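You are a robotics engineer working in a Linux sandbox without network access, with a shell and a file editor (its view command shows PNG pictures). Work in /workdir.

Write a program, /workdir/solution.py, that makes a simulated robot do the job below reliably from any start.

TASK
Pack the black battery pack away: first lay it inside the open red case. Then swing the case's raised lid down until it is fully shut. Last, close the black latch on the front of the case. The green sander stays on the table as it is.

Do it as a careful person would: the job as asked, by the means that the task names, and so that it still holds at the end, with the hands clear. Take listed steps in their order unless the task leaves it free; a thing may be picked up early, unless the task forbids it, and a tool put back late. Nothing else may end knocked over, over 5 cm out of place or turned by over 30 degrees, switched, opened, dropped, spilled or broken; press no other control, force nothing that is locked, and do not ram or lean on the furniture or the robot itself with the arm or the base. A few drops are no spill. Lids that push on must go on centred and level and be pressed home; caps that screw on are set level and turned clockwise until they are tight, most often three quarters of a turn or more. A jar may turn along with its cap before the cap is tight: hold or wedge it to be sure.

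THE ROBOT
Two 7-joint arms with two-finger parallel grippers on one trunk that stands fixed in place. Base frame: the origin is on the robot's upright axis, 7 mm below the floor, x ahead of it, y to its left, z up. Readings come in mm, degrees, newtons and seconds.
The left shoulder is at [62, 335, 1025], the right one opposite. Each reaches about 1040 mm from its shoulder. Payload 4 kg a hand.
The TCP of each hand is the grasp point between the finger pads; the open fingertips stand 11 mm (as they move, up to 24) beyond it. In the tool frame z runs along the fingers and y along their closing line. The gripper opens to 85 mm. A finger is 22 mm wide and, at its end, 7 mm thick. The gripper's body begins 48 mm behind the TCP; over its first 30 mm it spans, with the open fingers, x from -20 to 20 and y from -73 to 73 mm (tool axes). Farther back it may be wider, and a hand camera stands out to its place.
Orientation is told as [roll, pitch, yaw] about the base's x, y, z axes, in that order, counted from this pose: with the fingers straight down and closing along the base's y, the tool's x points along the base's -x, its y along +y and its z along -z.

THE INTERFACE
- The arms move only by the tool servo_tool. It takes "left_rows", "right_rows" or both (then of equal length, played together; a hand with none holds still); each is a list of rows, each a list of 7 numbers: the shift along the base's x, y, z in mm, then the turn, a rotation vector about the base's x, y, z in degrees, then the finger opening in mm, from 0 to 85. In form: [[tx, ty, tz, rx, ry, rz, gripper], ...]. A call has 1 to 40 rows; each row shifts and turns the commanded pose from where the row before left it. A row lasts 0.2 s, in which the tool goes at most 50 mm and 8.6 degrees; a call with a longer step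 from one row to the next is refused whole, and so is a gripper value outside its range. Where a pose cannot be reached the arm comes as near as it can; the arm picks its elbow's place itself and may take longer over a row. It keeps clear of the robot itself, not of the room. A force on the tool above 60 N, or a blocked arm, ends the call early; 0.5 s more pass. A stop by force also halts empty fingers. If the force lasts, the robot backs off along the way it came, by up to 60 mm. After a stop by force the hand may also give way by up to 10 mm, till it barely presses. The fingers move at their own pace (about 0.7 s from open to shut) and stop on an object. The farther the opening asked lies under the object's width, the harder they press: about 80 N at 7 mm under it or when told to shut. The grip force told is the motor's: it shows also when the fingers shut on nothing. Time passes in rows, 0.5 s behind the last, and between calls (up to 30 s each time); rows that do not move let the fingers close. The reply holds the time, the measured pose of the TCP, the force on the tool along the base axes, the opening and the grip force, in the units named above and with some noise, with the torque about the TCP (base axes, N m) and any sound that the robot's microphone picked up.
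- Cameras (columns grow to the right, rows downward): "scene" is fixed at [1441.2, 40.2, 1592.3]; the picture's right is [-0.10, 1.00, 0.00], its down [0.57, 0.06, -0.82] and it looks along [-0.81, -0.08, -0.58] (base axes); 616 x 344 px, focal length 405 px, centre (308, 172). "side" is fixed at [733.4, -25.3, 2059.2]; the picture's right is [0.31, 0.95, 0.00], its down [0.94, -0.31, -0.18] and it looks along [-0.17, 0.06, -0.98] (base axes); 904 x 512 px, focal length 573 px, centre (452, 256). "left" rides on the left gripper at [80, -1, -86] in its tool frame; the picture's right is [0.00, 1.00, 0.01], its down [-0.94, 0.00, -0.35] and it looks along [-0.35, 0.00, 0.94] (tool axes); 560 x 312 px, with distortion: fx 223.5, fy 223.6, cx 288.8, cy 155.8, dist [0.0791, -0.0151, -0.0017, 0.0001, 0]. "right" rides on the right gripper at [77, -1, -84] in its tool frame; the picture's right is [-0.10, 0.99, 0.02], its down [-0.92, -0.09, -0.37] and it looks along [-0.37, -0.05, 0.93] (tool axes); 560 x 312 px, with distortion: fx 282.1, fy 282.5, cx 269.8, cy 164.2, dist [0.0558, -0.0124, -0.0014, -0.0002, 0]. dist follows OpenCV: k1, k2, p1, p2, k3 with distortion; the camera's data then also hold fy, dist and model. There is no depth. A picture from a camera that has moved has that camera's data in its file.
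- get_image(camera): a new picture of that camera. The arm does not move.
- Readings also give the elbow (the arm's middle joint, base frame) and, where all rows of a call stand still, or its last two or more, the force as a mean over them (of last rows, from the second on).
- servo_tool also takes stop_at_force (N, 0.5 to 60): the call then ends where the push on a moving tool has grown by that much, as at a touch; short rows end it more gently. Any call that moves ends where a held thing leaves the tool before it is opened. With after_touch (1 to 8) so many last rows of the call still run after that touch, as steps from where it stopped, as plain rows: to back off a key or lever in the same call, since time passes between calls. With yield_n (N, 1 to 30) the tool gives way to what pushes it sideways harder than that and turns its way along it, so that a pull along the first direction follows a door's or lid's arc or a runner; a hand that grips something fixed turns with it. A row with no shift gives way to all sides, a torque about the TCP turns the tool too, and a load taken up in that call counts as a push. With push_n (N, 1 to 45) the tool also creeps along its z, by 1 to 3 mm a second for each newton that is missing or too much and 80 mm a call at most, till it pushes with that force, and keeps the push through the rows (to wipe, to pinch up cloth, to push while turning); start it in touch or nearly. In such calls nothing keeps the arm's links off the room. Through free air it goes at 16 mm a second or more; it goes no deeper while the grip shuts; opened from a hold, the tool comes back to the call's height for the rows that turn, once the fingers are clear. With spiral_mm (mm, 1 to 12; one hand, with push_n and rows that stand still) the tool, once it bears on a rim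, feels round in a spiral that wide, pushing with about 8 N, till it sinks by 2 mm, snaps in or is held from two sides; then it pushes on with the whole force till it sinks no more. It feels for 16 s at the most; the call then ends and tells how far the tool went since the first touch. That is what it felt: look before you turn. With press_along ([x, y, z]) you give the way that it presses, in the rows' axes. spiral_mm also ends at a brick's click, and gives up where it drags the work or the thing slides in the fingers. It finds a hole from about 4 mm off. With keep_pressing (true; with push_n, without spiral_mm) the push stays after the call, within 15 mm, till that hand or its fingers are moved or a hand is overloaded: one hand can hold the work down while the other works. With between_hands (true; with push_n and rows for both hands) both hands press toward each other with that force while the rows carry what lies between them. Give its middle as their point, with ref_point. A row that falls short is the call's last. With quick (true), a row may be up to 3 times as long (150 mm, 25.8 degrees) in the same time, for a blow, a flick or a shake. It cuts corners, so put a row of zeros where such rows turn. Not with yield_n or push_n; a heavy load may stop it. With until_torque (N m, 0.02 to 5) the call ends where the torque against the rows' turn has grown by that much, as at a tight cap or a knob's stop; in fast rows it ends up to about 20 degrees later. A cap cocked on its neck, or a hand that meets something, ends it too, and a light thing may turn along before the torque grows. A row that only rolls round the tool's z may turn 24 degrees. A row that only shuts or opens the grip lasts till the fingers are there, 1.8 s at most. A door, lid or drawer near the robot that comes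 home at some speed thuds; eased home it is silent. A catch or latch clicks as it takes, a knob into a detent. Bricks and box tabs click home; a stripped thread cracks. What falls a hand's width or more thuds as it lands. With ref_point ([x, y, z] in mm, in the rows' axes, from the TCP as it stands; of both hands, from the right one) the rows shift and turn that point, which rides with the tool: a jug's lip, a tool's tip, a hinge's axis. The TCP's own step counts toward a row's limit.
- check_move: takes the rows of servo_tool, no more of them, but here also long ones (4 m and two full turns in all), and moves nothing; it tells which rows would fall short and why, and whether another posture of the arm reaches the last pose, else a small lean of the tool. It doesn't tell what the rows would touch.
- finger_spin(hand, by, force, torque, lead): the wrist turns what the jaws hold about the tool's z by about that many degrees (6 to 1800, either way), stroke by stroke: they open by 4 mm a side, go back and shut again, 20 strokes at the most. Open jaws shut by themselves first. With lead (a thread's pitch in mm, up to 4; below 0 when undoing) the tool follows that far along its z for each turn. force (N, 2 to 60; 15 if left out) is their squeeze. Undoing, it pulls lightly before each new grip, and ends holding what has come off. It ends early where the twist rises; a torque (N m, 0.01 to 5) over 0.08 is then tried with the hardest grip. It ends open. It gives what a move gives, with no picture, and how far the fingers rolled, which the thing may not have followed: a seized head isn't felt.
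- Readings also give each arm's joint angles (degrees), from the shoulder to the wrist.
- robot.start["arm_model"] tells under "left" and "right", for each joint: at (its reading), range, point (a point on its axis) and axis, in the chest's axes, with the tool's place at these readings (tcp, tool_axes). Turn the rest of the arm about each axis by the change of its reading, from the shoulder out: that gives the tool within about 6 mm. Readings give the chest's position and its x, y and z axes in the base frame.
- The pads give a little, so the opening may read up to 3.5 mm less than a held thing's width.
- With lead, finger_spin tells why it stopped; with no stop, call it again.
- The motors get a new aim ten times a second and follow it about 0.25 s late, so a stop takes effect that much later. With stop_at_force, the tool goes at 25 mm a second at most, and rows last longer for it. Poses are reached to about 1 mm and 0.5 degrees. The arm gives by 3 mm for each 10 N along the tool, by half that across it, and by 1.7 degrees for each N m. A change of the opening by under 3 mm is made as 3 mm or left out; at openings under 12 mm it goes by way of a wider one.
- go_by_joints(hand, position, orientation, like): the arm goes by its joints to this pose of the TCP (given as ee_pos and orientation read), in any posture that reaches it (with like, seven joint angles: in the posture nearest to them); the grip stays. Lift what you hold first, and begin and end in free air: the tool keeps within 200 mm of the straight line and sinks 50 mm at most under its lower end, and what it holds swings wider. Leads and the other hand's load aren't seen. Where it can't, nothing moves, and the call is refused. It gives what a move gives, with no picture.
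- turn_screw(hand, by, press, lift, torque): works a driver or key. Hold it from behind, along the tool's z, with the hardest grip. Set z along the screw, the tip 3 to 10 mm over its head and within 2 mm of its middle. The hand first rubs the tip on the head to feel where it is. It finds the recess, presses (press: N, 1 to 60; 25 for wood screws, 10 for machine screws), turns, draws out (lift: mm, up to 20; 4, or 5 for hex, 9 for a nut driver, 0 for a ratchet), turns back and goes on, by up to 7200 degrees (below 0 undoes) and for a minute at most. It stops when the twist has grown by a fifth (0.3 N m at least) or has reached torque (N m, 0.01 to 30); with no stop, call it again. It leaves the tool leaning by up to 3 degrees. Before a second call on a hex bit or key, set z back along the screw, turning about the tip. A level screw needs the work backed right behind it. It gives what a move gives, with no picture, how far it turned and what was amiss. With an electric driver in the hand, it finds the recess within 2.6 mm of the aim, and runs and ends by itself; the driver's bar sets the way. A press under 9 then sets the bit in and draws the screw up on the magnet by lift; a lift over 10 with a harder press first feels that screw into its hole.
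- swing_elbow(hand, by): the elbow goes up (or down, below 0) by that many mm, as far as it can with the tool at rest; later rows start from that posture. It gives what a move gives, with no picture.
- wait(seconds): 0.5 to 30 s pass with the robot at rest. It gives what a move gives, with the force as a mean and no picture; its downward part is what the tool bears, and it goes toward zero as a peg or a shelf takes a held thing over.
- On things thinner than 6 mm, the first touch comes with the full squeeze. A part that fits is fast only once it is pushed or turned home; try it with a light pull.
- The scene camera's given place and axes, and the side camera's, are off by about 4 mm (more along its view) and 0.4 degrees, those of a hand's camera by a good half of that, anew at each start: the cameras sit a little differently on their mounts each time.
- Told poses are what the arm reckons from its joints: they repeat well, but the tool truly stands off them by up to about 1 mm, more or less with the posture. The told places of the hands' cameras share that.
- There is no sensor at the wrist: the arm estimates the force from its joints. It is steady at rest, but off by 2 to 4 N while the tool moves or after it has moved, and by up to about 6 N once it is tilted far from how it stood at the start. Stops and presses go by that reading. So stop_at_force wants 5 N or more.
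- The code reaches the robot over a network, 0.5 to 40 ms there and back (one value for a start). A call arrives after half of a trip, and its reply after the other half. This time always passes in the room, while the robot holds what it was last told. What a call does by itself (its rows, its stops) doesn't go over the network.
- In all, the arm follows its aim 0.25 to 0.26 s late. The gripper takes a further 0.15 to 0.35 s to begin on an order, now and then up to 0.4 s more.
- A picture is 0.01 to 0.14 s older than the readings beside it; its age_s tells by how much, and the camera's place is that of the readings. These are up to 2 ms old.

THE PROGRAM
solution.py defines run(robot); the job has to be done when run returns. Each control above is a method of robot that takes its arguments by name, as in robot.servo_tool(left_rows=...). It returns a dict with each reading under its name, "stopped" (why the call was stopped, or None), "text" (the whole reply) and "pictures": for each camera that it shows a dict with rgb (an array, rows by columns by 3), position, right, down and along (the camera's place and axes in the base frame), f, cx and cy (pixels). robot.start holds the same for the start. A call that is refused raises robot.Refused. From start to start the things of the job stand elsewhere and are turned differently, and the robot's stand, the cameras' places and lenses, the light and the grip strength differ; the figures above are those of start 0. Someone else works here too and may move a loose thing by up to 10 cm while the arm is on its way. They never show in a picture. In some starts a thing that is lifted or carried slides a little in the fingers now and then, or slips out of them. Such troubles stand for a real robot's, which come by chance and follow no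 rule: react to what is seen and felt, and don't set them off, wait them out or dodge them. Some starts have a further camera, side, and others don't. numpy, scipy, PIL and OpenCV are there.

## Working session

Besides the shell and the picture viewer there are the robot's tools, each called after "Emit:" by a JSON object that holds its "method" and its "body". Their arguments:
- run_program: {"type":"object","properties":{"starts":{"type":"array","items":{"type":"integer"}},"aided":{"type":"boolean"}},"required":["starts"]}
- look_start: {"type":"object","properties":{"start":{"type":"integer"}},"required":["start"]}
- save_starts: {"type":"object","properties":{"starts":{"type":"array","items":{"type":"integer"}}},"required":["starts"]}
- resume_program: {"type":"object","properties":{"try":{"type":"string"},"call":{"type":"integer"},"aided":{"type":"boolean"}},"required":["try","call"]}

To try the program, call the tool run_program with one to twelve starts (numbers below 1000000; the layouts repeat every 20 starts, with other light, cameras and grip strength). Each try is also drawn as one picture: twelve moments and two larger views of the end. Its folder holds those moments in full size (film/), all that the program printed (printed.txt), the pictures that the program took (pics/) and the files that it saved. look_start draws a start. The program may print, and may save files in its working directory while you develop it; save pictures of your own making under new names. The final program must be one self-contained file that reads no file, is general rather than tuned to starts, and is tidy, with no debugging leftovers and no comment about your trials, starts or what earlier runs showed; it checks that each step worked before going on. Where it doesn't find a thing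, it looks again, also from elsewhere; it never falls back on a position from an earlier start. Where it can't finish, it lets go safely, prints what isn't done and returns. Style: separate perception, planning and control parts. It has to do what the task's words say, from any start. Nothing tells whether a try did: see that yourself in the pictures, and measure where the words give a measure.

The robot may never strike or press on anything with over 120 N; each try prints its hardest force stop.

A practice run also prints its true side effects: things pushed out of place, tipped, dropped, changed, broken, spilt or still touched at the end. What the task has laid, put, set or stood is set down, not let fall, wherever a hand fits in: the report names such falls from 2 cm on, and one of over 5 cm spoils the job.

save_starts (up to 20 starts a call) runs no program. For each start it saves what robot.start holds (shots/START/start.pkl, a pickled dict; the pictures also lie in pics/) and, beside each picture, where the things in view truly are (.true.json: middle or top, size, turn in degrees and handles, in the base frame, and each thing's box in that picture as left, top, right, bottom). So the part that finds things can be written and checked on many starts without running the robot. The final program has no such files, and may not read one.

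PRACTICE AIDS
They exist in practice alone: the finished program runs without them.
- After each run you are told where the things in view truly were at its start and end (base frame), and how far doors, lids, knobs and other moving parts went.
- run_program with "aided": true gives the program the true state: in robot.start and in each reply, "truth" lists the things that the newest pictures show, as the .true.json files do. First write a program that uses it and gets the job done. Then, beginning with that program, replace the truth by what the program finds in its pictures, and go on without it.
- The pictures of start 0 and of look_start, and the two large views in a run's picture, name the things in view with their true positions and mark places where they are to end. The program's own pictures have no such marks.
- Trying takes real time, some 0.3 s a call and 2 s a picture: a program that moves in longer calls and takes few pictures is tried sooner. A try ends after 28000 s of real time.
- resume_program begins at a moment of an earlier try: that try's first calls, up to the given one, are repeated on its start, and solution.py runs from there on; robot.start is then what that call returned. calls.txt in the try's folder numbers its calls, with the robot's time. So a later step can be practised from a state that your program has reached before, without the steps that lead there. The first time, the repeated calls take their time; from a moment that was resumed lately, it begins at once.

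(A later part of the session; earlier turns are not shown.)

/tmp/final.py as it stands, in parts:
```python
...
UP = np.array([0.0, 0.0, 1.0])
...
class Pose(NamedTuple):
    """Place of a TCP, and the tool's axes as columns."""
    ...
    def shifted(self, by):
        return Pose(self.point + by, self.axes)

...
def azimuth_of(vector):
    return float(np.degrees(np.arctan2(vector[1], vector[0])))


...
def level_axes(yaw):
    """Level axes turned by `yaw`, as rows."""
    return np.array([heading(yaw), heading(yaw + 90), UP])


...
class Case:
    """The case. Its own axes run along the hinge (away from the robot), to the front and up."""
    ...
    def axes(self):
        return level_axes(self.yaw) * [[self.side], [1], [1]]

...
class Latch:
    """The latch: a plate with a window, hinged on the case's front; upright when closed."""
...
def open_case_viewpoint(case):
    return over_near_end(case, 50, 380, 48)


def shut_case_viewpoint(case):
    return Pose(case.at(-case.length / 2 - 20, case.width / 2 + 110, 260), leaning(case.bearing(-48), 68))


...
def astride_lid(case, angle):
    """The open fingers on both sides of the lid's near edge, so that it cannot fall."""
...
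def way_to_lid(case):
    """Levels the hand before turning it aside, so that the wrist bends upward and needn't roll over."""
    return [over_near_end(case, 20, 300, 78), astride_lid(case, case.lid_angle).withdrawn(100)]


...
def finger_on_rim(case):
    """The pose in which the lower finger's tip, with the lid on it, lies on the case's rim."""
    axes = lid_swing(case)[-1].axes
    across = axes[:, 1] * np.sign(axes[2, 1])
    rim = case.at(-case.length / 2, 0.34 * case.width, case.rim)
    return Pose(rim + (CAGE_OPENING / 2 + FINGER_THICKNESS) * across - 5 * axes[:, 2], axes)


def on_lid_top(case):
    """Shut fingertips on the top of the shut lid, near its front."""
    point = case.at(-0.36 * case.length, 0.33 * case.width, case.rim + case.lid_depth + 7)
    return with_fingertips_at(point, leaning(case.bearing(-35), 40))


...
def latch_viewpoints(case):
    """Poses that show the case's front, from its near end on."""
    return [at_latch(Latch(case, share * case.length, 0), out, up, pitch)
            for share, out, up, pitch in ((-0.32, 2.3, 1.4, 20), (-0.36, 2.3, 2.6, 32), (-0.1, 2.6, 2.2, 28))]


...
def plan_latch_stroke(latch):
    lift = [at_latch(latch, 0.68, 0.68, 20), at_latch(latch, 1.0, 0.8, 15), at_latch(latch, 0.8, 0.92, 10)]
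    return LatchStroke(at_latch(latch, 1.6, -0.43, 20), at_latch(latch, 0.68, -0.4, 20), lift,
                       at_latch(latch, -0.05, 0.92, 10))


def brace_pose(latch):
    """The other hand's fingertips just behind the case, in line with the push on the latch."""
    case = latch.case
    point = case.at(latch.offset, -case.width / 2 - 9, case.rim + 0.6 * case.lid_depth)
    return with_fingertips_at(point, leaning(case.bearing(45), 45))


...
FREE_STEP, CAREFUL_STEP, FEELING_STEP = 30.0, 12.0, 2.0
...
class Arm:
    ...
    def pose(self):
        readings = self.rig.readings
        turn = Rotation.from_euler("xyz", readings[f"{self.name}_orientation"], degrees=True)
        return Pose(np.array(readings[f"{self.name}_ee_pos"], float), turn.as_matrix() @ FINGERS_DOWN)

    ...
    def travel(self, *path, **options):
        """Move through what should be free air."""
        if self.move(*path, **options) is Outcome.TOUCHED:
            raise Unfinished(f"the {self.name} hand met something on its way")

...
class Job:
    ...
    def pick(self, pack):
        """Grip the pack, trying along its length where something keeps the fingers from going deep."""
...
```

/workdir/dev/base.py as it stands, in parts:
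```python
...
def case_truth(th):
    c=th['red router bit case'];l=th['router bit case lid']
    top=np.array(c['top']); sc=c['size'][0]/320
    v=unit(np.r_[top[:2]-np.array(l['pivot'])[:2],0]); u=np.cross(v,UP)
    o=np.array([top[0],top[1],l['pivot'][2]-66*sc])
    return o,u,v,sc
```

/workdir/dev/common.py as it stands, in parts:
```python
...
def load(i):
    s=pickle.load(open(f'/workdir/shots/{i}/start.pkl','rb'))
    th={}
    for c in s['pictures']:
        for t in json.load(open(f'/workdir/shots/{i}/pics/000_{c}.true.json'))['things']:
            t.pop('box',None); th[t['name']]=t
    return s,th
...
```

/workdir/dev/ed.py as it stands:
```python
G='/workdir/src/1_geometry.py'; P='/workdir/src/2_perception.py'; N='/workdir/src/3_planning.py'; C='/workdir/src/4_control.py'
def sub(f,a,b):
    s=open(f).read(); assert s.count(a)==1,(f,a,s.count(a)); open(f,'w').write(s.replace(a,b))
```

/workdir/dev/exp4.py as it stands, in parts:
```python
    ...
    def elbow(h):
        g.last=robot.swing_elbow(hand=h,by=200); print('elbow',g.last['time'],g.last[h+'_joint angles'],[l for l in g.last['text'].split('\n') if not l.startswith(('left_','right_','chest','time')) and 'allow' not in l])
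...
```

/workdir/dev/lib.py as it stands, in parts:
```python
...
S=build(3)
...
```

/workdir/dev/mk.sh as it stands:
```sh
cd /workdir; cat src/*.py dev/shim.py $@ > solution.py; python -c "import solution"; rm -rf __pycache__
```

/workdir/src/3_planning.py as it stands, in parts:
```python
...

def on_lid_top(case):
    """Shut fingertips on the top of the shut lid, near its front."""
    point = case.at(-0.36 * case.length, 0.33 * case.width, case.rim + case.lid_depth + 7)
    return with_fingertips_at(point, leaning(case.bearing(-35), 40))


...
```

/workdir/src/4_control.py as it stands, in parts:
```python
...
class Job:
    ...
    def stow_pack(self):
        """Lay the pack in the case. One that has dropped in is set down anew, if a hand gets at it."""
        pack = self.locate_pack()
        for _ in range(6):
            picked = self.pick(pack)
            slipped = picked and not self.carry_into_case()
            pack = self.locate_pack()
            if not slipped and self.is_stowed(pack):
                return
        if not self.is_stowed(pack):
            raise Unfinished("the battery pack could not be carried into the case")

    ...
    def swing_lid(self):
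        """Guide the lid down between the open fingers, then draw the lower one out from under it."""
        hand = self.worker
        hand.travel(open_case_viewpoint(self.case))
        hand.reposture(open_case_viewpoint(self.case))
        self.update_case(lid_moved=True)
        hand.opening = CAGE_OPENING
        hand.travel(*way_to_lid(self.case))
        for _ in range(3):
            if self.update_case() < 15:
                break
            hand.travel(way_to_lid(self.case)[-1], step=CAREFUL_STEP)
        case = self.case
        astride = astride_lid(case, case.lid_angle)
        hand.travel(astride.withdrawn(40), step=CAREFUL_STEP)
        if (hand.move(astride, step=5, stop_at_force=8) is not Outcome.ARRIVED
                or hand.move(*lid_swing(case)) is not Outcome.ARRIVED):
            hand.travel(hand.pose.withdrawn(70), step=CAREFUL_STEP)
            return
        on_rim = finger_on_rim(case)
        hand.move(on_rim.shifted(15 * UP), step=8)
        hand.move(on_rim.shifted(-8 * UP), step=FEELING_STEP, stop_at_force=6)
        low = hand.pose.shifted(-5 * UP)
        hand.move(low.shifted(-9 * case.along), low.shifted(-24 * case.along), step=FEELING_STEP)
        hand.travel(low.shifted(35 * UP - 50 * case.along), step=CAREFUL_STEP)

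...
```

View /workdir/dev/m.png

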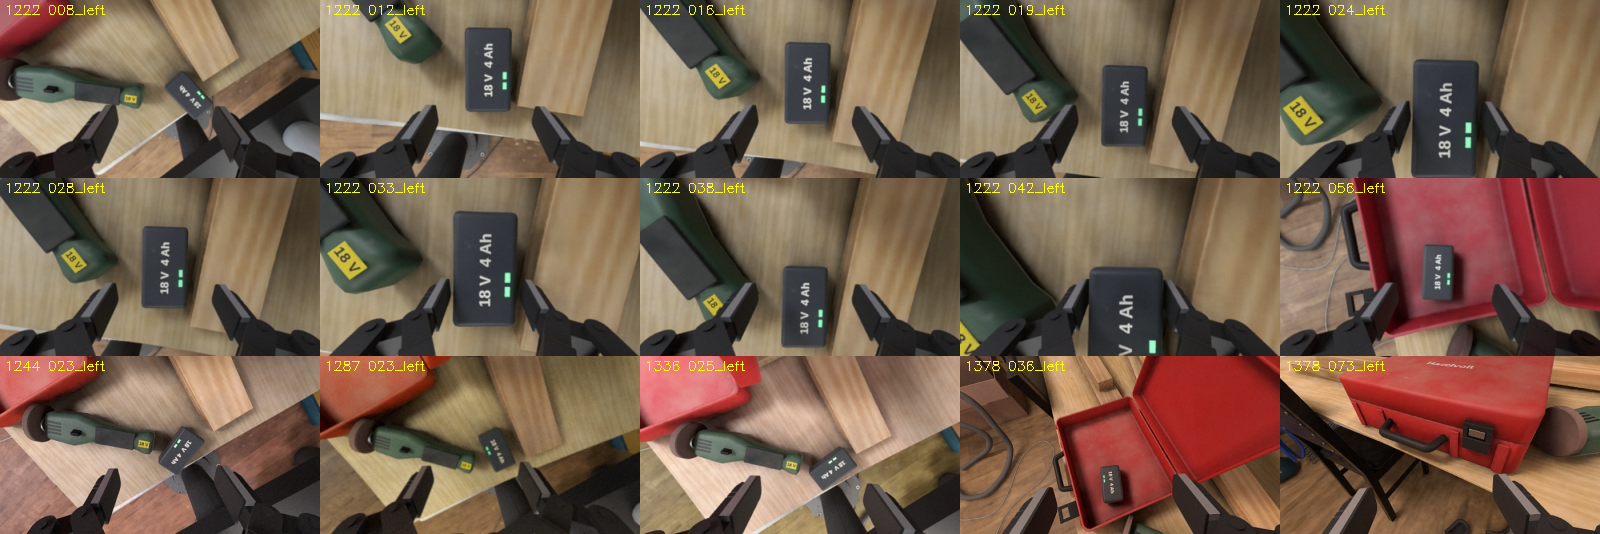

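```bash
cd /workdir/dev && cat > t_reach.py <<'E'
from lib import *
from scipy.spatial.transform import Rotation
rows={}
for i in range(20):
    s,th=load(i)
    o,u,v,sc=case_truth(th)
    c=S.Case(*o,S.azimuth_of(u),sc,1,1,105)
    la=S.Latch(c,-115*sc,80)
    low=S.finger_on_rim(c).shifted(-5*S.UP)
    P=dict(open_view=S.open_case_viewpoint(c),way0=S.way_to_lid(c)[0],way1=S.way_to_lid(c)[1],astride=S.astride_lid(c,105),
      a60=S.astride_lid(c,60),a45=S.astride_lid(c,45),a30=S.astride_lid(c,30),a20=S.astride_lid(c,20),a12=S.astride_lid(c,12),rim=low,out=low.shifted(-24*c.along),
      retreat=S.clear_of_lid(c,low) if hasattr(S,'clear_of_lid') else low.shifted(35*S.UP-50*c.along),
      shut_view=S.shut_case_viewpoint(c),top=S.on_lid_top(c),lv=S.latch_viewpoints(c)[0],under=S.plan_latch_stroke(la).under,
      brace=S.brace_pose(la),brace_up=S.brace_pose(la).shifted(250*S.UP))
    for k,p in P.items():
        sh=S.LEFT_SHOULDER*[1,-1 if 'brace' in k else 1,1]
        rows.setdefault(k,[]).append(np.linalg.norm(p.point-310*p.axes[:,2]-sh))
for k,d in rows.items():
    d=np.array(d); print(f'{k:10s} min {d.min():.0f}@{d.argmin():2d} max {d.max():.0f} mean {d.mean():.0f} sd {d.std():.0f}  z_low {(d.mean()-243)/d.std():.1f} z_high {(730-d.mean())/d.std():.1f}')
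E
python t_reach.py
```

```text
open_view  min 440@19 max 612 mean 526 sd 48  z_low 5.9 z_high 4.3
way0       min 286@19 max 440 mean 372 sd 36  z_low 3.6 z_high 10.1
way1       min 427@ 4 max 617 mean 513 sd 49  z_low 5.5 z_high 4.4
astride    min 480@ 4 max 654 mean 557 sd 44  z_low 7.1 z_high 3.9
a60        min 366@19 max 505 mean 426 sd 36  z_low 5.1 z_high 8.4
a45        min 323@19 max 462 mean 395 sd 33  z_low 4.7 z_high 10.2
a30        min 295@19 max 436 mean 377 sd 30  z_low 4.5 z_high 11.8
a20        min 287@19 max 430 mean 373 sd 29  z_low 4.5 z_high 12.5
a12        min 289@19 max 430 mean 376 sd 28  z_low 4.7 z_high 12.7
rim        min 290@19 max 423 mean 373 sd 27  z_low 4.9 z_high 13.4
out        min 269@19 max 399 mean 350 sd 26  z_low 4.1 z_high 14.5
retreat    min 234@19 max 373 mean 319 sd 28  z_low 2.8 z_high 14.9
shut_view  min 406@19 max 589 mean 517 sd 44  z_low 6.3 z_high 4.9
top        min 419@19 max 595 mean 521 sd 37  z_low 7.5 z_high 5.6
lv         min 510@19 max 685 mean 616 sd 42  z_low 9.0 z_high 2.7
under      min 496@19 max 655 mean 595 sd 38  z_low 9.4 z_high 3.6
brace      min 314@13 max 544 mean 451 sd 51  z_low 4.1 z_high 5.5
brace_up   min 411@13 max 642 mean 539 sd 55  z_low 5.4 z_high 3.4
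```

```bash
cd /workdir/dev && python - <<'E'
from ed import *
sub(N,'''def on_lid_top(case):''','''def clear_of_lid(case, pose):
    """The pose drawn back from the lid's edge, with the wrist swung outward to spare the elbow."""
    swing = level_axes(-25 * case.side).T
    return Pose(pose.point + 35 * UP - 50 * case.along, swing @ pose.axes)


def on_lid_top(case):''')
sub(C,'hand.travel(low.shifted(35 * UP - 50 * case.along), step=CAREFUL_STEP)','hand.travel(clear_of_lid(case, low), step=CAREFUL_STEP)')
sub(C,'''        for _ in range(6):
            picked = self.pick(pack)''','''        for _ in range(10):
            picked = self.pick(pack)''')
E
python t_reach.py | grep -E "out|retreat"; grep -n "clear_of_lid" ../src/*.py; cd ..; sh dev/mk.sh
```

```text
out        min 269@19 max 399 mean 350 sd 26  z_low 4.1 z_high 14.5
retreat    min 287@19 max 449 mean 389 sd 35  z_low 4.2 z_high 9.8
../src/3_planning.py:214:def clear_of_lid(case, pose):
../src/4_control.py:381:        hand.travel(clear_of_lid(case, low), step=CAREFUL_STEP)
```

Emit:
{"method": "run_program", "body": {"starts": [1419,1439,1451,1473,1485,1517]}}

```text
start 1419: the program ran to its end; ended at 115 s after 63 calls; force stops 0; side effects: none; picture: runs/019_start1419/film.png
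truly, at the start (base frame, mm): battery pack middle [351.0, -79.0, 746.0], turned 93.0 degrees; red router bit case top [766.0, 74.0, 729.0], turned 177.0 degrees; router bit case lid middle [756.0, -130.0, 911.0], turned to 105.0 degrees (shut 0.0, open 105.0); router bit case latch middle [661.0, 239.0, 769.0], turned to 80.0 degrees (shut 0.0, open 80.0)
truly, at the end (base frame, mm): battery pack middle [695.0, 102.0, 752.0], turned 163.0 degrees; router bit case lid middle [769.0, 67.0, 820.0], turned to -0.0 degrees (shut 0.0, open 105.0); router bit case latch middle [660.0, 212.0, 784.0], turned to 0.0 degrees (shut 0.0, open 80.0); detail sander pad middle [562.0, 129.0, 764.0], turned to -0.9 degrees (shut 0.0, open 360.0); detail sander switch middle [499.0, 77.0, 787.0], turned to -0.0 degrees (shut 0.0, open 36.0); detail sander middle [471.0, 49.0, 752.0], turned -49.0 degrees; router bit case middle [770.0, 90.0, 755.0], turned 179.0 degrees; timber batten middle [920.0, -163.0, 732.0], turned 169.0 degrees; timber stud middle [987.0, -238.0, 772.0], turned -5.0 degrees
truly, parts that move: router bit case lid turns from 0 (shut) to 105 (open) degrees: 105 at the start, -0 to 105 on the way, -0 at the end; router bit case latch turns from 0 (shut) to 80 (open) degrees: 80 at the start, -0 to 80 on the way, 0 at the end; detail sander switch turns from 0 (shut) to 36 (open) degrees: -0 at the start, -0 to -0 on the way, -0 at the end; detail sander pad turns from 0 (shut) to 360 (open) degrees: -1.2 at the start, -1.2 to -0.9 on the way, -0.9 at the end
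The battery pack is in the case, the lid is shut and the latch is closed.

start 1439: the program ran to its end; ended at 119 s after 61 calls; force stops 0; side effects: none; picture: runs/019_start1439/film.png
truly, at the start (base frame, mm): battery pack middle [351.0, -79.0, 746.0], turned 93.0 degrees; red router bit case top [766.0, 73.0, 729.0], turned 177.0 degrees; router bit case lid middle [756.0, -130.0, 911.0], turned to 105.0 degrees (shut 0.0, open 105.0); router bit case latch middle [661.0, 239.0, 769.0], turned to 80.0 degrees (shut 0.0, open 80.0); detail sander switch middle [499.0, 76.0, 787.0], turned to -0.0 degrees (shut 0.0, open 36.0); detail sander middle [471.0, 48.0, 752.0], turned -49.0 degrees; detail sander pad middle [561.0, 129.0, 764.0], turned to -1.0 degrees (shut 0.0, open 360.0)
truly, at the end (base frame, mm): battery pack middle [690.0, 105.0, 752.0], turned 161.0 degrees; red router bit case top [767.0, 69.0, 729.0], turned 178.0 degrees; router bit case lid middle [767.0, 69.0, 820.0], turned to -0.0 degrees (shut 0.0, open 105.0); router bit case latch middle [660.0, 216.0, 784.0], turned to 0.0 degrees (shut 0.0, open 80.0); detail sander pad middle [561.0, 129.0, 764.0], turned to -0.8 degrees (shut 0.0, open 360.0); detail sander switch middle [499.0, 76.0, 787.0], turned to -0.0 degrees (shut 0.0, open 36.0); detail sander middle [471.0, 48.0, 752.0], turned -49.0 degrees; router bit case middle [768.0, 92.0, 755.0], turned 178.0 degrees; timber batten middle [920.0, -164.0, 732.0], turned 169.0 degrees; timber stud middle [987.0, -239.0, 772.0], turned -5.0 degrees
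truly, parts that move: router bit case lid turns from 0 (shut) to 105 (open) degrees: 105 at the start, -0 to 105 on the way, -0 at the end; router bit case latch turns from 0 (shut) to 80 (open) degrees: 80 at the start, -0 to 80 on the way, 0 at the end; detail sander switch turns from 0 (shut) to 36 (open) degrees: -0 at the start, -0 to -0 on the way, -0 at the end; detail sander pad turns from 0 (shut) to 360 (open) degrees: -1 at the start, -1 to -0.8 on the way, -0.8 at the end
The battery pack is in the case, the lid is shut and the latch is closed.

start 1451: the program ran to its end; ended at 123 s after 65 calls; force stops 0; side effects: none; picture: runs/019_start1451/film.png
truly, at the start (base frame, mm): battery pack middle [341.0, -82.0, 733.0], turned 116.0 degrees; red router bit case top [794.0, 16.0, 716.0], turned 171.0 degrees; router bit case lid middle [763.0, -177.0, 891.0], turned to 105.0 degrees (shut 0.0, open 105.0); router bit case latch middle [712.0, 186.0, 755.0], turned to 80.0 degrees (shut 0.0, open 80.0); detail sander switch middle [529.0, 41.0, 772.0], turned to -0.0 degrees (shut 0.0, open 36.0); detail sander middle [500.0, 16.0, 739.0], turned -53.0 degrees
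truly, at the end (base frame, mm): battery pack middle [733.0, 55.0, 739.0], turned 158.0 degrees; red router bit case top [797.0, 13.0, 716.0], turned 172.0 degrees; router bit case lid middle [797.0, 13.0, 804.0], turned to -0.0 degrees (shut 0.0, open 105.0); router bit case latch middle [710.0, 164.0, 769.0], turned to -0.0 degrees (shut 0.0, open 80.0); detail sander pad middle [592.0, 87.0, 750.0], turned to -0.0 degrees (shut 0.0, open 360.0); detail sander switch middle [529.0, 41.0, 772.0], turned to -0.0 degrees (shut 0.0, open 36.0); detail sander middle [500.0, 16.0, 739.0], turned -53.0 degrees; router bit case middle [801.0, 35.0, 741.0], turned 172.0 degrees; timber batten middle [916.0, -217.0, 720.0], turned 165.0 degrees; timber stud middle [978.0, -293.0, 755.0], turned -9.0 degrees
truly, parts that move: router bit case lid turns from 0 (shut) to 105 (open) degrees: 105 at the start, -0 to 105 on the way, -0 at the end; router bit case latch turns from 0 (shut) to 80 (open) degrees: 80 at the start, -0 to 80 on the way, -0 at the end; detail sander switch turns from 0 (shut) to 36 (open) degrees: -0 at the start, -0 to -0 on the way, -0 at the end; detail sander pad turns from 0 (shut) to 360 (open) degrees: -0 at the start, -0 to -0 on the way, -0 at the end
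The battery pack is in the case, the lid is shut and the latch is closed.

start 1473: the program ran to its end; ended at 116 s after 66 calls; force stops 0; side effects: none; picture: runs/019_start1473/film.png
truly, at the start (base frame, mm): battery pack middle [318.0, -148.0, 738.0], turned -78.0 degrees; red router bit case top [750.0, -122.0, 721.0], turned 157.0 degrees; router bit case lid middle [672.0, -307.0, 900.0], turned to 105.0 degrees (shut 0.0, open 105.0); router bit case latch middle [710.0, 66.0, 760.0], turned to 80.0 degrees (shut 0.0, open 80.0)
truly, at the end (base frame, mm): battery pack middle [692.0, -62.0, 744.0], turned -32.0 degrees; red router bit case top [750.0, -122.0, 721.0], turned 157.0 degrees; router bit case lid middle [750.0, -122.0, 811.0], turned to -0.0 degrees (shut 0.0, open 105.0); router bit case latch middle [703.0, 50.0, 775.0], turned to -0.0 degrees (shut 0.0, open 80.0); detail sander switch middle [498.0, -65.0, 778.0], turned to -0.0 degrees (shut 0.0, open 36.0); detail sander middle [466.0, -87.0, 744.0], turned -58.0 degrees; detail sander pad middle [567.0, -24.0, 755.0], turned to 0.6 degrees (shut 0.0, open 360.0); router bit case middle [759.0, -101.0, 747.0], turned 157.0 degrees; timber batten middle [862.0, -370.0, 724.0], turned 159.0 degrees
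truly, parts that move: router bit case lid turns from 0 (shut) to 105 (open) degrees: 105 at the start, -0 to 105 on the way, -0 at the end; router bit case latch turns from 0 (shut) to 80 (open) degrees: 80 at the start, -0 to 80 on the way, -0 at the end; detail sander pad turns from 0 (shut) to 360 (open) degrees: 0 at the start, 0 to 0.6 on the way, 0.6 at the end; detail sander switch turns from 0 (shut) to 36 (open) degrees: -0 at the start, -0 to -0 on the way, -0 at the end
The battery pack is in the case, the lid is shut and the latch is closed.

start 1485: the program ran to its end; ended at 113 s after 60 calls; force stops 0; side effects: none; picture: runs/019_start1485/film.png
truly, at the start (base frame, mm): battery pack middle [382.0, -100.0, 819.0], turned -99.0 degrees; red router bit case top [884.0, -38.0, 800.0], turned 166.0 degrees; router bit case lid middle [831.0, -253.0, 997.0], turned to 105.0 degrees (shut 0.0, open 105.0); router bit case latch middle [807.0, 161.0, 843.0], turned to 80.0 degrees (shut 0.0, open 80.0)
truly, at the end (base frame, mm): battery pack middle [800.0, 17.0, 825.0], turned -22.0 degrees; red router bit case top [884.0, -42.0, 800.0], turned 167.0 degrees; router bit case lid middle [884.0, -41.0, 899.0], turned to -0.0 degrees (shut 0.0, open 105.0); router bit case latch middle [802.0, 138.0, 859.0], turned to 0.0 degrees (shut 0.0, open 80.0); detail sander switch middle [592.0, -7.0, 863.0], turned to -0.0 degrees (shut 0.0, open 36.0); detail sander pad middle [668.0, 39.0, 838.0], turned to 0.0 degrees (shut 0.0, open 360.0); detail sander middle [557.0, -33.0, 825.0], turned -57.0 degrees; router bit case middle [890.0, -17.0, 828.0], turned 167.0 degrees; timber batten middle [1006.0, -333.0, 804.0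], turned 160.0 degrees
truly, parts that move: router bit case lid turns from 0 (shut) to 105 (open) degrees: 105 at the start, -0 to 105 on the way, -0 at the end; router bit case latch turns from 0 (shut) to 80 (open) degrees: 80 at the start, 0 to 80 on the way, 0 at the end; detail sander switch turns from 0 (shut) to 36 (open) degrees: -0 at the start, -0 to -0 on the way, -0 at the end; detail sander pad turns from 0 (shut) to 360 (open) degrees: 0 at the start, 0 to 0 on the way, 0 at the end
The battery pack is in the case, the lid is shut and the latch is closed.

start 1517: the program ran to its end; ended at 117 s after 61 calls; force stops 0; side effects: none; picture: runs/019_start1517/film.png
truly, at the start (base frame, mm): battery pack middle [434.0, -143.0, 824.0], turned 89.0 degrees; red router bit case top [901.0, 26.0, 804.0], turned 176.0 degrees; router bit case lid middle [887.0, -196.0, 1003.0], turned to 105.0 degrees (shut 0.0, open 105.0); router bit case latch middle [789.0, 209.0, 848.0], turned to 80.0 degrees (shut 0.0, open 80.0)
truly, at the end (base frame, mm): battery pack middle [818.0, 66.0, 830.0], turned 161.0 degrees; red router bit case top [901.0, 24.0, 804.0], turned 177.0 degrees; router bit case lid middle [901.0, 24.0, 905.0], turned to -0.0 degrees (shut 0.0, open 105.0); router bit case latch middle [788.0, 187.0, 864.0], turned to 0.0 degrees (shut 0.0, open 80.0); detail sander pad middle [674.0, 80.0, 843.0], turned to 0.0 degrees (shut 0.0, open 360.0); detail sander switch middle [605.0, 24.0, 868.0], turned to -0.0 degrees (shut 0.0, open 36.0); detail sander middle [574.0, -6.0, 830.0], turned -50.0 degrees; router bit case middle [903.0, 49.0, 833.0], turned 177.0 degrees; timber batten middle [1061.0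, -245.0, 808.0], turned 168.0 degrees
truly, parts that move: router bit case lid turns from 0 (shut) to 105 (open) degrees: 105 at the start, -0 to 105 on the way, -0 at the end; router bit case latch turns from 0 (shut) to 80 (open) degrees: 80 at the start, -0 to 80 on the way, 0 at the end; detail sander switch turns from 0 (shut) to 36 (open) degrees: -0 at the start, -0 to -0 on the way, -0 at the end; detail sander pad turns from 0 (shut) to 360 (open) degrees: 0 at the start, 0 to 0 on the way, 0 at the end
The battery pack is in the case, the lid is shut and the latch is closed.
```

```bash
cd /workdir && python dev/dig.py 019; for s in 1419 1439 1451 1473 1517; do echo $s; grep -A2 "thud" runs/019_start$s/log.txt | cut -c1-150; done; sed -n 8,36p runs/019_start1473/log.txt | cut -c1-190
```

```text
019_start1419 L h [-87 off 0 ov 38/65] down59 L swing_lid:stop swing_l:thud lid0.2 lid0.1 latch(-111.2,80.5) squeeze:click lid0.2 latch(-112.3,-7.3) lid-0.2 squeeze 5 26N
019_start1439 L h [-88 off 0 ov 38/64] down54 L swing_lid:stop swing_l:thud lid0.1 lid0.1 latch(-112.2,83.3) squeeze:click lid0.0 latch(-112.3,-3.7) lid0.0 squeeze 3 11N
019_start1451 L h [-64 off 0 ov 38/62] down61 L swing_lid:stop swing_l:thud lid0.5 lid0.4 latch(-106.9,82.8) squeeze:click lid0.2 latch(-107.7,-6.8) lid0.1 squeeze 7 30N
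019_start1473 L h [-78 off -27 ov 33/62 STOP@31] h [-78 off 0 ov 24/62] down59 L swing_lid:stop swing_l:thud lid0.3 lid0.3 latch(-112.0,59.1) work_la:click lid0.3 latch(-110.2,-4.6) lid0.4 squeeze 0 0N
019_start1485 L h [-98 off 21 ov 37/68] down58 L swing_lid:stop swing_l:thud lid0.2 lid0.1 latch(-123.4,58.1) squeeze:click lid0.1 latch(-121.5,-5.6) lid0.1 squeeze 2 7N
019_start1517 L h [-92 off 0 ov 39/69] down47 down1 L swing_lid:stop swing_l:thud lid0.2 lid0.3 latch(-120.0,79.8) squeeze:click lid0.2 latch(-120.1,-3.9) lid0.2 squeeze 2 9N
1419
swing_lid<shut_lid L 69.6 [581.4 168.3 830.9] F [3.6 4.  0.1] gap 80.3 J [ 15  62   0 140   4 -92 -76]   thud  
swing_lid<shut_lid L 71.0 [554.1 169.7 865.7] F [3.5 2.3 0.2] gap 80.3 J [ -2  53   9 136  51 -82 -75]     
measure_lid<shut_lid L 73.7 [585.3 334.2 974.8] F [3.1 1.5 0.2] gap 85.3 J [-13  39  30 114  90 -85 -31]     
1439
swing_lid<shut_lid L 74.2 [579.1 167.  828.9] F [-0.5 -3.4  0.6] gap 80.4 J [ 15  62   0 140   3 -94 -76]   thud  
swing_lid<shut_lid L 75.6 [553.2 169.7 864.4] F [-0.7 -4.3  2.2] gap 80.4 J [  2  54  13 137  50 -85 -77]     
measure_lid<shut_lid L 78.3 [584.4 334.2 978.2] F [-0.7 -1.9  1.2] gap 85.2 J [-10  40  35 113  90 -88 -33]     
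1451
swing_lid<shut_lid L 73.0 [627.4 126.5 815.4] F [ 0.7 -1.3 -0.7] gap 80.1 J [-12  70 -35 128   9 -75 -41]   thud  
swing_lid<shut_lid L 74.6 [600.7 132.6 851.3] F [-1.3 -1.7 -1.1] gap 80.1 J [-33  65 -40 122  48 -41 -53]     
measure_lid<shut_lid L 77.5 [650.5 289.1 963.2] F [-2.2 -0.7 -1.2] gap 84.8 J [-47  50 -36  99 116 -46 -48]     
1473
swing_lid<shut_lid L 76.7 [608.6  24.1 824.1] F [-0.6 -1.2  1. ] gap 79.9 J [ 11  60 -12 124  18 -70 -66]   thud  
swing_lid<shut_lid L 78.0 [583.7  35.1 859.2] F [-0.8 -0.5 -1. ] gap 79.9 J [ -7  56 -16 115  64 -55 -81]     
measure_lid<shut_lid L 80.7 [669.2 178.8 974.3] F [ 1.1 -1.6 -0.8] gap 84.7 J [-17  47  -6  88 106 -67 -49]     
1517
swing_lid<shut_lid L 74.4 [697.2 130.2 912.3] F [-1.   0.1 -0.9] gap 79.9 J [  58   68   68  122 -160   70   37]   thud  
swing_lid<shut_lid L 75.7 [671.2 131.1 947.7] F [ 0.9 -0.7 -0.9] gap 79.9 J [  42   65   72  117 -137   99   45]     
measure_lid<shut_lid L 78.2 [ 704.1  299.5 1056.5] F [-0.3 -0.8  0.7] gap 84.8 J [  11   49   62   91 -107  100  119]     
  * refine_case Case[ 750.7 -120.5  713.6  -22.7   95.9   99.8   98.7  105.1]
  * spot_packs 6 Pack[ 318.  -140.   713.6  100.    95.9   53.7   46. ]
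locate_pack<stow_pack L 17.4 [ 376.5 -125.7  928.7] F [0.5 0.8 0.9] gap 85.2 J [ 44  31 -20  92  20  45 -26]     
  pic 6 left locate_pack<stow_pack
  * spot_packs 6 Pack[ 326.  -144.   713.6  100.    95.9   53.7   46. ]
  * find_pack_near Pack[ 316.2 -148.1  713.4  103.1   95.5   49.4   45. ]
  * plan_grasp Grasp [ 310.2 -122.1  746. ] az -77 off -27 overlap 36 open 58
  check []
hover_over<pick L 19.2 [ 309.4 -122.9  853.4] F [ 0.3 -1.3  0.4] gap 85.2 J [ 36  33 -28 114  28  14  -6]     
hover_over<pick L 20.5 [ 310.3 -122.   813.5] F [ 1.2 -1.2  1. ] gap 85.2 J [ 41  37 -21 115  30   7  -8]     
  pic 7 left hover_over<pick
  * spot_packs 7 Pack[ 322.  -144.   713.6  100.    95.9   53.7   46. ]
  * find_pack_near Pack[ 318.3 -148.   713.4  101.8   94.9   52.9   45.7]
  * plan_grasp Grasp [ 312.9 -122.   749.7] az -78 off -27 overlap 33 open 62
go_astride<pick L 22.2 [ 310.2 -121.9  813.5] F [ 1.1 -1.1  1.2] gap 62.4 J [ 41  37 -21 115  30   7  -8]     
go_astride<pick L 24.8 [ 312.4 -121.9  782.7] F [ 0.8 -0.7  0.5] gap 62.4 J [ 44  41 -16 116  31   1  -7] 8 STOP row 10 (left hand): the force on the tool changed by as muc   
go_astride<pick L 25.5 [ 311.5 -121.7  785.3] F [0.7 0.3 0.8] gap 62.4 J [ 44  40 -16 116  31   1  -7]     
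  pic 8 left pick<stow_pack
  * shows_pack True
pick<stow_pack L 26.7 [ 311.8 -121.9  814.4] F [-2.  -0.6  0.4] gap 62.4 J [ 40  37 -22 115  30   7  -6]     
  * plan_grasp Grasp [ 317.6 -144.3  758.2] az -78 off -4 overlap 24 open 62
  check []
hover_over<pick L 28.1 [ 317.3 -143.7  813.5] F [-0.8 -1.8  0.1] gap 85.2 J [ 40  39 -23 111  30   9  -6]     
  pic 9 left hover_over<pick
  * spot_packs 5 Pack[ 322.  -144.   713.6  100.    95.9   53.7   46. ]
  * find_pack_near Pack[ 318.6 -147.9  713.4  101.9   94.8   53.1   45.7]
  * plan_grasp Grasp [ 318.6 -147.9  758.2] az -78 off 0 overlap 24 open 62
go_astride<pick L 29.6 [ 317.3 -143.7  813.7] F [-0.8 -1.9  0.3] gap 62.4 J [ 40  39 -23 111  30   9  -6]     
go_astride<pick L 32.9 [ 318.4 -149.1  758.2] F [-1.7 -1.5  3.2] gap 62.4 J [ 47  46 -14 112  31   1  -7] 8    
```

```bash
cd /workdir && cat src/*.py > solution.py && python -c "import solution" && rm -rf __pycache__ && wc -l solution.py; grep -nE "shim|pickle|open\(|_log" solution.py; awk 'length>120' solution.py; md5sum solution.py
```

```text
1464 solution.py
ce24073b98a02fbfbcc5d1b2ac809017  solution.py
```

Emit:
{"method": "run_program", "body": {"starts": [2000,2022,2044,2066,2088,2110,2132,2154,2176,2198]}}

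```text
start 2000: the program ran to its end; ended at 122 s after 65 calls; force stops 0; side effects: none; picture: runs/020_start2000/film.png
truly, at the start (base frame, mm): battery pack middle [374.0, -107.0, 812.0], turned 79.0 degrees; red router bit case top [866.0, -11.0, 793.0], turned 168.0 degrees; router bit case lid middle [822.0, -225.0, 988.0], turned to 105.0 degrees (shut 0.0, open 105.0); router bit case latch middle [783.0, 181.0, 836.0], turned to 80.0 degrees (shut 0.0, open 80.0)
truly, at the end (base frame, mm): battery pack middle [800.0, 32.0, 818.0], turned 160.0 degrees; red router bit case top [868.0, -18.0, 793.0], turned 170.0 degrees; router bit case lid middle [868.0, -18.0, 891.0], turned to -0.0 degrees (shut 0.0, open 105.0); router bit case latch middle [776.0, 153.0, 852.0], turned to 0.0 degrees (shut 0.0, open 80.0); detail sander pad middle [655.0, 71.0, 831.0], turned to -0.0 degrees (shut 0.0, open 360.0); detail sander switch middle [582.0, 24.0, 855.0], turned to -0.0 degrees (shut 0.0, open 36.0); detail sander middle [548.0, -2.0, 818.0], turned -56.0 degrees; router bit case middle [872.0, 6.0, 821.0], turned 170.0 degrees; timber batten middle [993.0, -290.0, 797.0], turned 161.0 degrees
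truly, parts that move: router bit case lid turns from 0 (shut) to 105 (open) degrees: 105 at the start, -0 to 105 on the way, -0 at the end; router bit case latch turns from 0 (shut) to 80 (open) degrees: 80 at the start, -0 to 80 on the way, 0 at the end; detail sander switch turns from 0 (shut) to 36 (open) degrees: -0 at the start, -0 to -0 on the way, -0 at the end; detail sander pad turns from 0 (shut) to 360 (open) degrees: 0 at the start, 0 to 0 on the way, -0 at the end
The battery pack is in the case, the lid is shut and the latch is closed.

start 2022: the program ran to its end; ended at 151 s after 93 calls; force stops 0; side effects: none; picture: runs/020_start2022/film.png
truly, at the start (base frame, mm): battery pack middle [387.0, -159.0, 800.0], turned 3.0 degrees; red router bit case top [868.0, 29.0, 781.0], turned 173.0 degrees; router bit case lid middle [840.0, -185.0, 975.0], turned to 105.0 degrees (shut 0.0, open 105.0); router bit case latch middle [771.0, 213.0, 824.0], turned to 80.0 degrees (shut 0.0, open 80.0)
truly, at the end (base frame, mm): battery pack middle [791.0, 72.0, 806.0], turned -20.0 degrees; red router bit case top [870.0, 27.0, 781.0], turned 173.0 degrees; router bit case lid middle [870.0, 27.0, 879.0], turned to -0.0 degrees (shut 0.0, open 105.0); router bit case latch middle [770.0, 192.0, 840.0], turned to 0.0 degrees (shut 0.0, open 80.0); detail sander pad middle [637.0, 84.0, 819.0], turned to 0.0 degrees (shut 0.0, open 360.0); detail sander switch middle [571.0, 28.0, 843.0], turned to -0.0 degrees (shut 0.0, open 36.0); detail sander middle [540.0, -1.0, 806.0], turned -49.0 degrees; router bit case middle [873.0, 51.0, 809.0], turned 173.0 degrees; timber batten middle [1016.0, -228.0, 785.0], turned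 168.0 degrees
truly, parts that move: router bit case lid turns from 0 (shut) to 105 (open) degrees: 105 at the start, -0 to 105 on the way, -0 at the end; router bit case latch turns from 0 (shut) to 80 (open) degrees: 80 at the start, -0 to 80 on the way, 0 at the end; detail sander pad turns from 0 (shut) to 360 (open) degrees: 0 at the start, 0 to 0 on the way, 0 at the end; detail sander switch turns from 0 (shut) to 36 (open) degrees: -0 at the start, -0 to -0 on the way, -0 at the end
The battery pack is in the case, the lid is shut and the latch is closed.

start 2044: the program ran to its end; ended at 122 s after 64 calls; force stops 0; side effects: none; picture: runs/020_start2044/film.png
truly, at the start (base frame, mm): battery pack middle [392.0, -40.0, 743.0], turned 103.0 degrees; red router bit case top [830.0, 79.0, 725.0], turned 169.0 degrees; router bit case lid middle [791.0, -120.0, 906.0], turned to 105.0 degrees (shut 0.0, open 105.0); router bit case latch middle [751.0, 257.0, 765.0], turned to 80.0 degrees (shut 0.0, open 80.0); detail sander switch middle [565.0, 86.0, 783.0], turned to -0.0 degrees (shut 0.0, open 36.0)
truly, at the end (base frame, mm): battery pack middle [754.0, 123.0, 749.0], turned 164.0 degrees; red router bit case top [833.0, 75.0, 725.0], turned 170.0 degrees; router bit case lid middle [832.0, 76.0, 817.0], turned to -0.0 degrees (shut 0.0, open 105.0); router bit case latch middle [748.0, 235.0, 780.0], turned to 0.0 degrees (shut 0.0, open 80.0); detail sander switch middle [565.0, 86.0, 783.0], turned to -0.0 degrees (shut 0.0, open 36.0); detail sander pad middle [626.0, 139.0, 760.0], turned to 0.0 degrees (shut 0.0, open 360.0); detail sander middle [537.0, 58.0, 749.0], turned -48.0 degrees; router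 bit case middle [837.0, 98.0, 752.0], turned 170.0 degrees; timber batten middle [987.0, -146.0, 729.0], turned 170.0 degrees
truly, parts that move: router bit case lid turns from 0 (shut) to 105 (open) degrees: 105 at the start, -0 to 105 on the way, -0 at the end; router bit case latch turns from 0 (shut) to 80 (open) degrees: 80 at the start, -0 to 80 on the way, 0 at the end; detail sander switch turns from 0 (shut) to 36 (open) degrees: -0 at the start, -0 to -0 on the way, -0 at the end; detail sander pad turns from 0 (shut) to 360 (open) degrees: 0 at the start, 0 to 0 on the way, 0 at the end
The battery pack is in the case, the lid is shut and the latch is closed.

start 2066: the program ran to its end; ended at 118 s after 65 calls; force stops 0; side effects: none; picture: runs/020_start2066/film.png
truly, at the start (base frame, mm): battery pack middle [397.0, -113.0, 817.0], turned 6.0 degrees; red router bit case top [868.0, 95.0, 798.0], turned 180.0 degrees; router bit case lid middle [867.0, -126.0, 996.0], turned to 105.0 degrees (shut 0.0, open 105.0); router bit case latch middle [747.0, 270.0, 842.0], turned to 80.0 degrees (shut 0.0, open 80.0)
truly, at the end (base frame, mm): battery pack middle [791.0, 120.0, 824.0], turned -15.0 degrees; red router bit case top [871.0, 88.0, 798.0], turned -179.0 degrees; router bit case lid middle [871.0, 88.0, 898.0], turned to -0.0 degrees (shut 0.0, open 105.0); router bit case latch middle [747.0, 241.0, 858.0], turned to 0.0 degrees (shut 0.0, open 80.0); detail sander pad middle [640.0, 136.0, 836.0], turned to 0.0 degrees (shut 0.0, open 360.0); detail sander switch middle [575.0, 76.0, 862.0], turned to -0.0 degrees (shut 0.0, open 36.0); detail sander middle [545.0, 44.0, 824.0], turned -46.0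 degrees; router bit case middle [871.0, 113.0, 827.0], turned -179.0 degrees; timber batten middle [1042.0, -165.0, 802.0], turned 171.0 degrees
truly, parts that move: router bit case lid turns from 0 (shut) to 105 (open) degrees: 105 at the start, -0 to 105 on the way, -0 at the end; router bit case latch turns from 0 (shut) to 80 (open) degrees: 80 at the start, -0 to 80 on the way, 0 at the end; detail sander switch turns from 0 (shut) to 36 (open) degrees: -0 at the start, -0 to -0 on the way, -0 at the end; detail sander pad turns from 0 (shut) to 360 (open) degrees: 0 at the start, 0 to 0 on the way, 0 at the end
The battery pack is in the case, the lid is shut and the latch is closed.

start 2088: the program ran to its end; ended at 115 s after 61 calls; force stops 0; side effects: none; picture: runs/020_start2088/film.png
truly, at the start (base frame, mm): battery pack middle [333.0, -171.0, 802.0], turned 92.0 degrees; red router bit case top [824.0, -56.0, 784.0], turned 167.0 degrees; router bit case lid middle [774.0, -267.0, 977.0], turned to 105.0 degrees (shut 0.0, open 105.0); router bit case latch middle [747.0, 137.0, 826.0], turned to 80.0 degrees (shut 0.0, open 80.0)
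truly, at the end (base frame, mm): battery pack middle [752.0, -7.0, 808.0], turned 155.0 degrees; red router bit case top [824.0, -60.0, 784.0], turned 168.0 degrees; router bit case lid middle [824.0, -59.0, 881.0], turned to -0.0 degrees (shut 0.0, open 105.0); router bit case latch middle [740.0, 114.0, 842.0], turned to 0.0 degrees (shut 0.0, open 80.0); detail sander switch middle [537.0, -40.0, 845.0], turned to -0.0 degrees (shut 0.0, open 36.0); detail sander pad middle [609.0, 8.0, 821.0], turned to 0.0 degrees (shut 0.0, open 360.0); detail sander middle [504.0, -66.0, 808.0], turned -55.0 degrees; router bit case middle [829.0, -36.0, 812.0], turned 168.0 degrees; timber batten middle [952.0, -344.0, 788.0], turned 162.0 degrees
truly, parts that move: router bit case lid turns from 0 (shut) to 105 (open) degrees: 105 at the start, -0 to 105 on the way, -0 at the end; router bit case latch turns from 0 (shut) to 80 (open) degrees: 80 at the start, -0 to 80 on the way, 0 at the end; detail sander switch turns from 0 (shut) to 36 (open) degrees: -0 at the start, -0 to -0 on the way, -0 at the end; detail sander pad turns from 0 (shut) to 360 (open) degrees: 0 at the start, 0 to 0 on the way, 0 at the end
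The battery pack is in the case, the lid is shut and the latch is closed.

start 2110: the program ran to its end; ended at 112 s after 66 calls; force stops 0; side effects: none; picture: runs/020_start2110/film.png
truly, at the start (base frame, mm): battery pack middle [399.0, -69.0, 741.0], turned -71.0 degrees; red router bit case top [843.0, 49.0, 724.0], turned 169.0 degrees; router bit case lid middle [805.0, -147.0, 902.0], turned to 105.0 degrees (shut 0.0, open 105.0); router bit case latch middle [764.0, 224.0, 763.0], turned to 80.0 degrees (shut 0.0, open 80.0)
truly, at the end (base frame, mm): battery pack middle [776.0, 91.0, 747.0], turned -18.0 degrees; red router bit case top [845.0, 46.0, 724.0], turned 170.0 degrees; router bit case lid middle [845.0, 47.0, 813.0], turned to -0.0 degrees (shut 0.0, open 105.0); router bit case latch middle [762.0, 203.0, 777.0], turned to 0.0 degrees (shut 0.0, open 80.0); detail sander switch middle [582.0, 65.0, 781.0], turned to -0.0 degrees (shut 0.0, open 36.0); detail sander pad middle [646.0, 112.0, 758.0], turned to 0.0 degrees (shut 0.0, open 360.0); detail sander middle [552.0, 39.0, 747.0], turned -53.0 degrees; router bit case middle [849.0, 69.0, 750.0], turned 170.0 degrees; timber batten middle [976.0, -199.0, 727.0], turned 165.0 degrees
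truly, parts that move: router bit case lid turns from 0 (shut) to 105 (open) degrees: 105 at the start, -0 to 105 on the way, -0 at the end; router bit case latch turns from 0 (shut) to 80 (open) degrees: 80 at the start, -0 to 80 on the way, 0 at the end; detail sander switch turns from 0 (shut) to 36 (open) degrees: -0 at the start, -0 to -0 on the way, -0 at the end; detail sander pad turns from 0 (shut) to 360 (open) degrees: 0 at the start, 0 to 0 on the way, 0 at the end
The battery pack is in the case, the lid is shut and the latch is closed.

start 2132: the program ran to its end; ended at 135 s after 73 calls; force stops 0; side effects: none; picture: runs/020_start2132/film.png
truly, at the start (base frame, mm): battery pack middle [342.0, -136.0, 748.0], turned -110.0 degrees; red router bit case top [794.0, -32.0, 730.0], turned 166.0 degrees; router bit case lid middle [745.0, -226.0, 909.0], turned to 105.0 degrees (shut 0.0, open 105.0); router bit case latch middle [726.0, 147.0, 770.0], turned to 80.0 degrees (shut 0.0, open 80.0); detail sander switch middle [520.0, -8.0, 787.0], turned to -0.0 degrees (shut 0.0, open 36.0); detail sander middle [490.0, -33.0, 753.0], turned -54.0 degrees
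truly, at the end (base frame, mm): battery pack middle [727.0, 14.0, 753.0], turned -25.0 degrees; red router bit case top [794.0, -35.0, 730.0], turned 166.0 degrees; router bit case lid middle [794.0, -35.0, 820.0], turned to -0.0 degrees (shut 0.0, open 105.0); router bit case latch middle [720.0, 127.0, 784.0], turned to 0.0 degrees (shut 0.0, open 80.0); detail sander switch middle [520.0, -8.0, 787.0], turned to -0.0 degrees (shut 0.0, open 36.0); detail sander pad middle [586.0, 38.0, 765.0], turned to -0.0 degrees (shut 0.0, open 360.0); detail sander middle [490.0, -33.0, 753.0], turned -54.0 degrees; router bit case middle [799.0, -13.0, 756.0], turned 166.0 degrees; timber batten middle [911.0, -278.0, 734.0], turned 164.0 degrees; timber stud middle [968.0, -356.0, 772.0], turned -10.0 degrees
truly, parts that move: router bit case lid turns from 0 (shut) to 105 (open) degrees: 105 at the start, -0 to 105 on the way, -0 at the end; router bit case latch turns from 0 (shut) to 80 (open) degrees: 80 at the start, 0 to 80 on the way, 0 at the end; detail sander switch turns from 0 (shut) to 36 (open) degrees: -0 at the start, -0 to -0 on the way, -0 at the end; detail sander pad turns from 0 (shut) to 360 (open) degrees: -0 at the start, -0 to -0 on the way, -0 at the end
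The battery pack is in the case, the lid is shut and the latch is closed.

start 2154: the program ran to its end; ended at 116 s after 63 calls; force stops 0; side effects: none; picture: runs/020_start2154/film.png
truly, at the start (base frame, mm): battery pack middle [383.0, -112.0, 759.0], turned 62.0 degrees; red router bit case top [841.0, -30.0, 742.0], turned 167.0 degrees; router bit case lid middle [796.0, -228.0, 923.0], turned to 105.0 degrees (shut 0.0, open 105.0); router bit case latch middle [767.0, 151.0, 782.0], turned to 80.0 degrees (shut 0.0, open 80.0)
truly, at the end (base frame, mm): battery pack middle [775.0, 12.0, 765.0], turned 158.0 degrees; red router bit case top [843.0, -35.0, 742.0], turned 169.0 degrees; router bit case lid middle [842.0, -35.0, 833.0], turned to -0.0 degrees (shut 0.0, open 105.0); router bit case latch middle [761.0, 126.0, 796.0], turned to 0.0 degrees (shut 0.0, open 80.0); detail sander switch middle [571.0, -17.0, 800.0], turned to -0.0 degrees (shut 0.0, open 36.0); detail sander pad middle [639.0, 27.0, 777.0], turned to 0.0 degrees (shut 0.0, open 360.0); detail sander middle [540.0, -42.0, 765.0], turned -55.0 degrees; router bit case middle [847.0, -13.0, 768.0], turned 169.0 degrees; timber batten middle [959.0, -304.0, 745.0], turned 162.0 degrees
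truly, parts that move: router bit case lid turns from 0 (shut) to 105 (open) degrees: 105 at the start, -0 to 105 on the way, -0 at the end; router bit case latch turns from 0 (shut) to 80 (open) degrees: 80 at the start, -0 to 80 on the way, 0 at the end; detail sander pad turns from 0 (shut) to 360 (open) degrees: 0 at the start, 0 to 0 on the way, 0 at the end; detail sander switch turns from 0 (shut) to 36 (open) degrees: -0 at the start, -0 to -0 on the way, -0 at the end
The battery pack is in the case, the lid is shut and the latch is closed.

start 2176: the program ran to its end; ended at 113 s after 61 calls; force stops 0; side effects: none; picture: runs/020_start2176/film.png
truly, at the start (base frame, mm): battery pack middle [374.0, -135.0, 723.0], turned 83.0 degrees; red router bit case top [795.0, -13.0, 706.0], turned 165.0 degrees; router bit case lid middle [744.0, -201.0, 880.0], turned to 105.0 degrees (shut 0.0, open 105.0); router bit case latch middle [732.0, 163.0, 745.0], turned to 80.0 degrees (shut 0.0, open 80.0); detail sander switch middle [536.0, 1.0, 762.0], turned to -0.0 degrees (shut 0.0, open 36.0); detail sander middle [507.0, -24.0, 729.0], turned -52.0 degrees
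truly, at the end (base frame, mm): battery pack middle [733.0, 32.0, 729.0], turned 157.0 degrees; red router bit case top [795.0, -16.0, 706.0], turned 165.0 degrees; router bit case lid middle [795.0, -16.0, 794.0], turned to -0.0 degrees (shut 0.0, open 105.0); router bit case latch middle [726.0, 143.0, 759.0], turned to 0.0 degrees (shut 0.0, open 80.0); detail sander switch middle [536.0, 1.0, 762.0], turned to -0.0 degrees (shut 0.0, open 36.0); detail sander middle [507.0, -24.0, 729.0], turned -52.0 degrees; detail sander pad middle [598.0, 48.0, 740.0], turned to -0.0 degrees (shut 0.0, open 360.0); router bit case middle [801.0, 5.0, 731.0], turned 165.0 degrees; timber batten middle [924.0, -249.0, 710.0], turned 166.0 degrees
truly, parts that move: router bit case lid turns from 0 (shut) to 105 (open) degrees: 105 at the start, -0 to 105 on the way, -0 at the end; router bit case latch turns from 0 (shut) to 80 (open) degrees: 80 at the start, 0 to 80 on the way, 0 at the end; detail sander switch turns from 0 (shut) to 36 (open) degrees: -0 at the start, -0 to -0 on the way, -0 at the end; detail sander pad turns from 0 (shut) to 360 (open) degrees: -0 at the start, -0 to -0 on the way, -0 at the end
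The battery pack is in the case, the lid is shut and the latch is closed.

start 2198: the program ran to its end; ended at 115 s after 61 calls; force stops 0; side effects: none; picture: runs/020_start2198/film.png
truly, at the start (base frame, mm): battery pack middle [362.0, -121.0, 783.0], turned 102.0 degrees; red router bit case top [815.0, -14.0, 765.0], turned 171.0 degrees; router bit case lid middle [782.0, -226.0, 956.0], turned to 105.0 degrees (shut 0.0, open 105.0); router bit case latch middle [724.0, 172.0, 807.0], turned to 80.0 degrees (shut 0.0, open 80.0); detail sander switch middle [536.0, 19.0, 826.0], turned to -0.0 degrees (shut 0.0, open 36.0)
truly, at the end (base frame, mm): red router bit case top [816.0, -14.0, 765.0], turned 171.0 degrees; router bit case lid middle [816.0, -14.0, 861.0], turned to -0.0 degrees (shut 0.0, open 105.0); router bit case latch middle [722.0, 152.0, 823.0], turned to 0.0 degrees (shut 0.0, open 80.0); detail sander pad middle [607.0, 67.0, 802.0], turned to -0.4 degrees (shut 0.0, open 360.0); detail sander switch middle [536.0, 19.0, 826.0], turned to -0.0 degrees (shut 0.0, open 36.0); detail sander middle [503.0, -7.0, 789.0], turned -55.0 degrees; router bit case middle [820.0, 10.0, 792.0], turned 171.0 degrees; timber batten middle [950.0, -279.0, 768.0], turned 163.0 degrees
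truly, parts that move: router bit case lid turns from 0 (shut) to 105 (open) degrees: 105 at the start, -0 to 105 on the way, -0 at the end; router bit case latch turns from 0 (shut) to 80 (open) degrees: 80 at the start, -0 to 80 on the way, 0 at the end; detail sander switch turns from 0 (shut) to 36 (open) degrees: -0 at the start, -0 to -0 on the way, -0 at the end; detail sander pad turns from 0 (shut) to 360 (open) degrees: -0.5 at the start, -0.5 to -0.4 on the way, -0.4 at the end
The battery pack is in the case, the lid is shut and the latch is closed.
```

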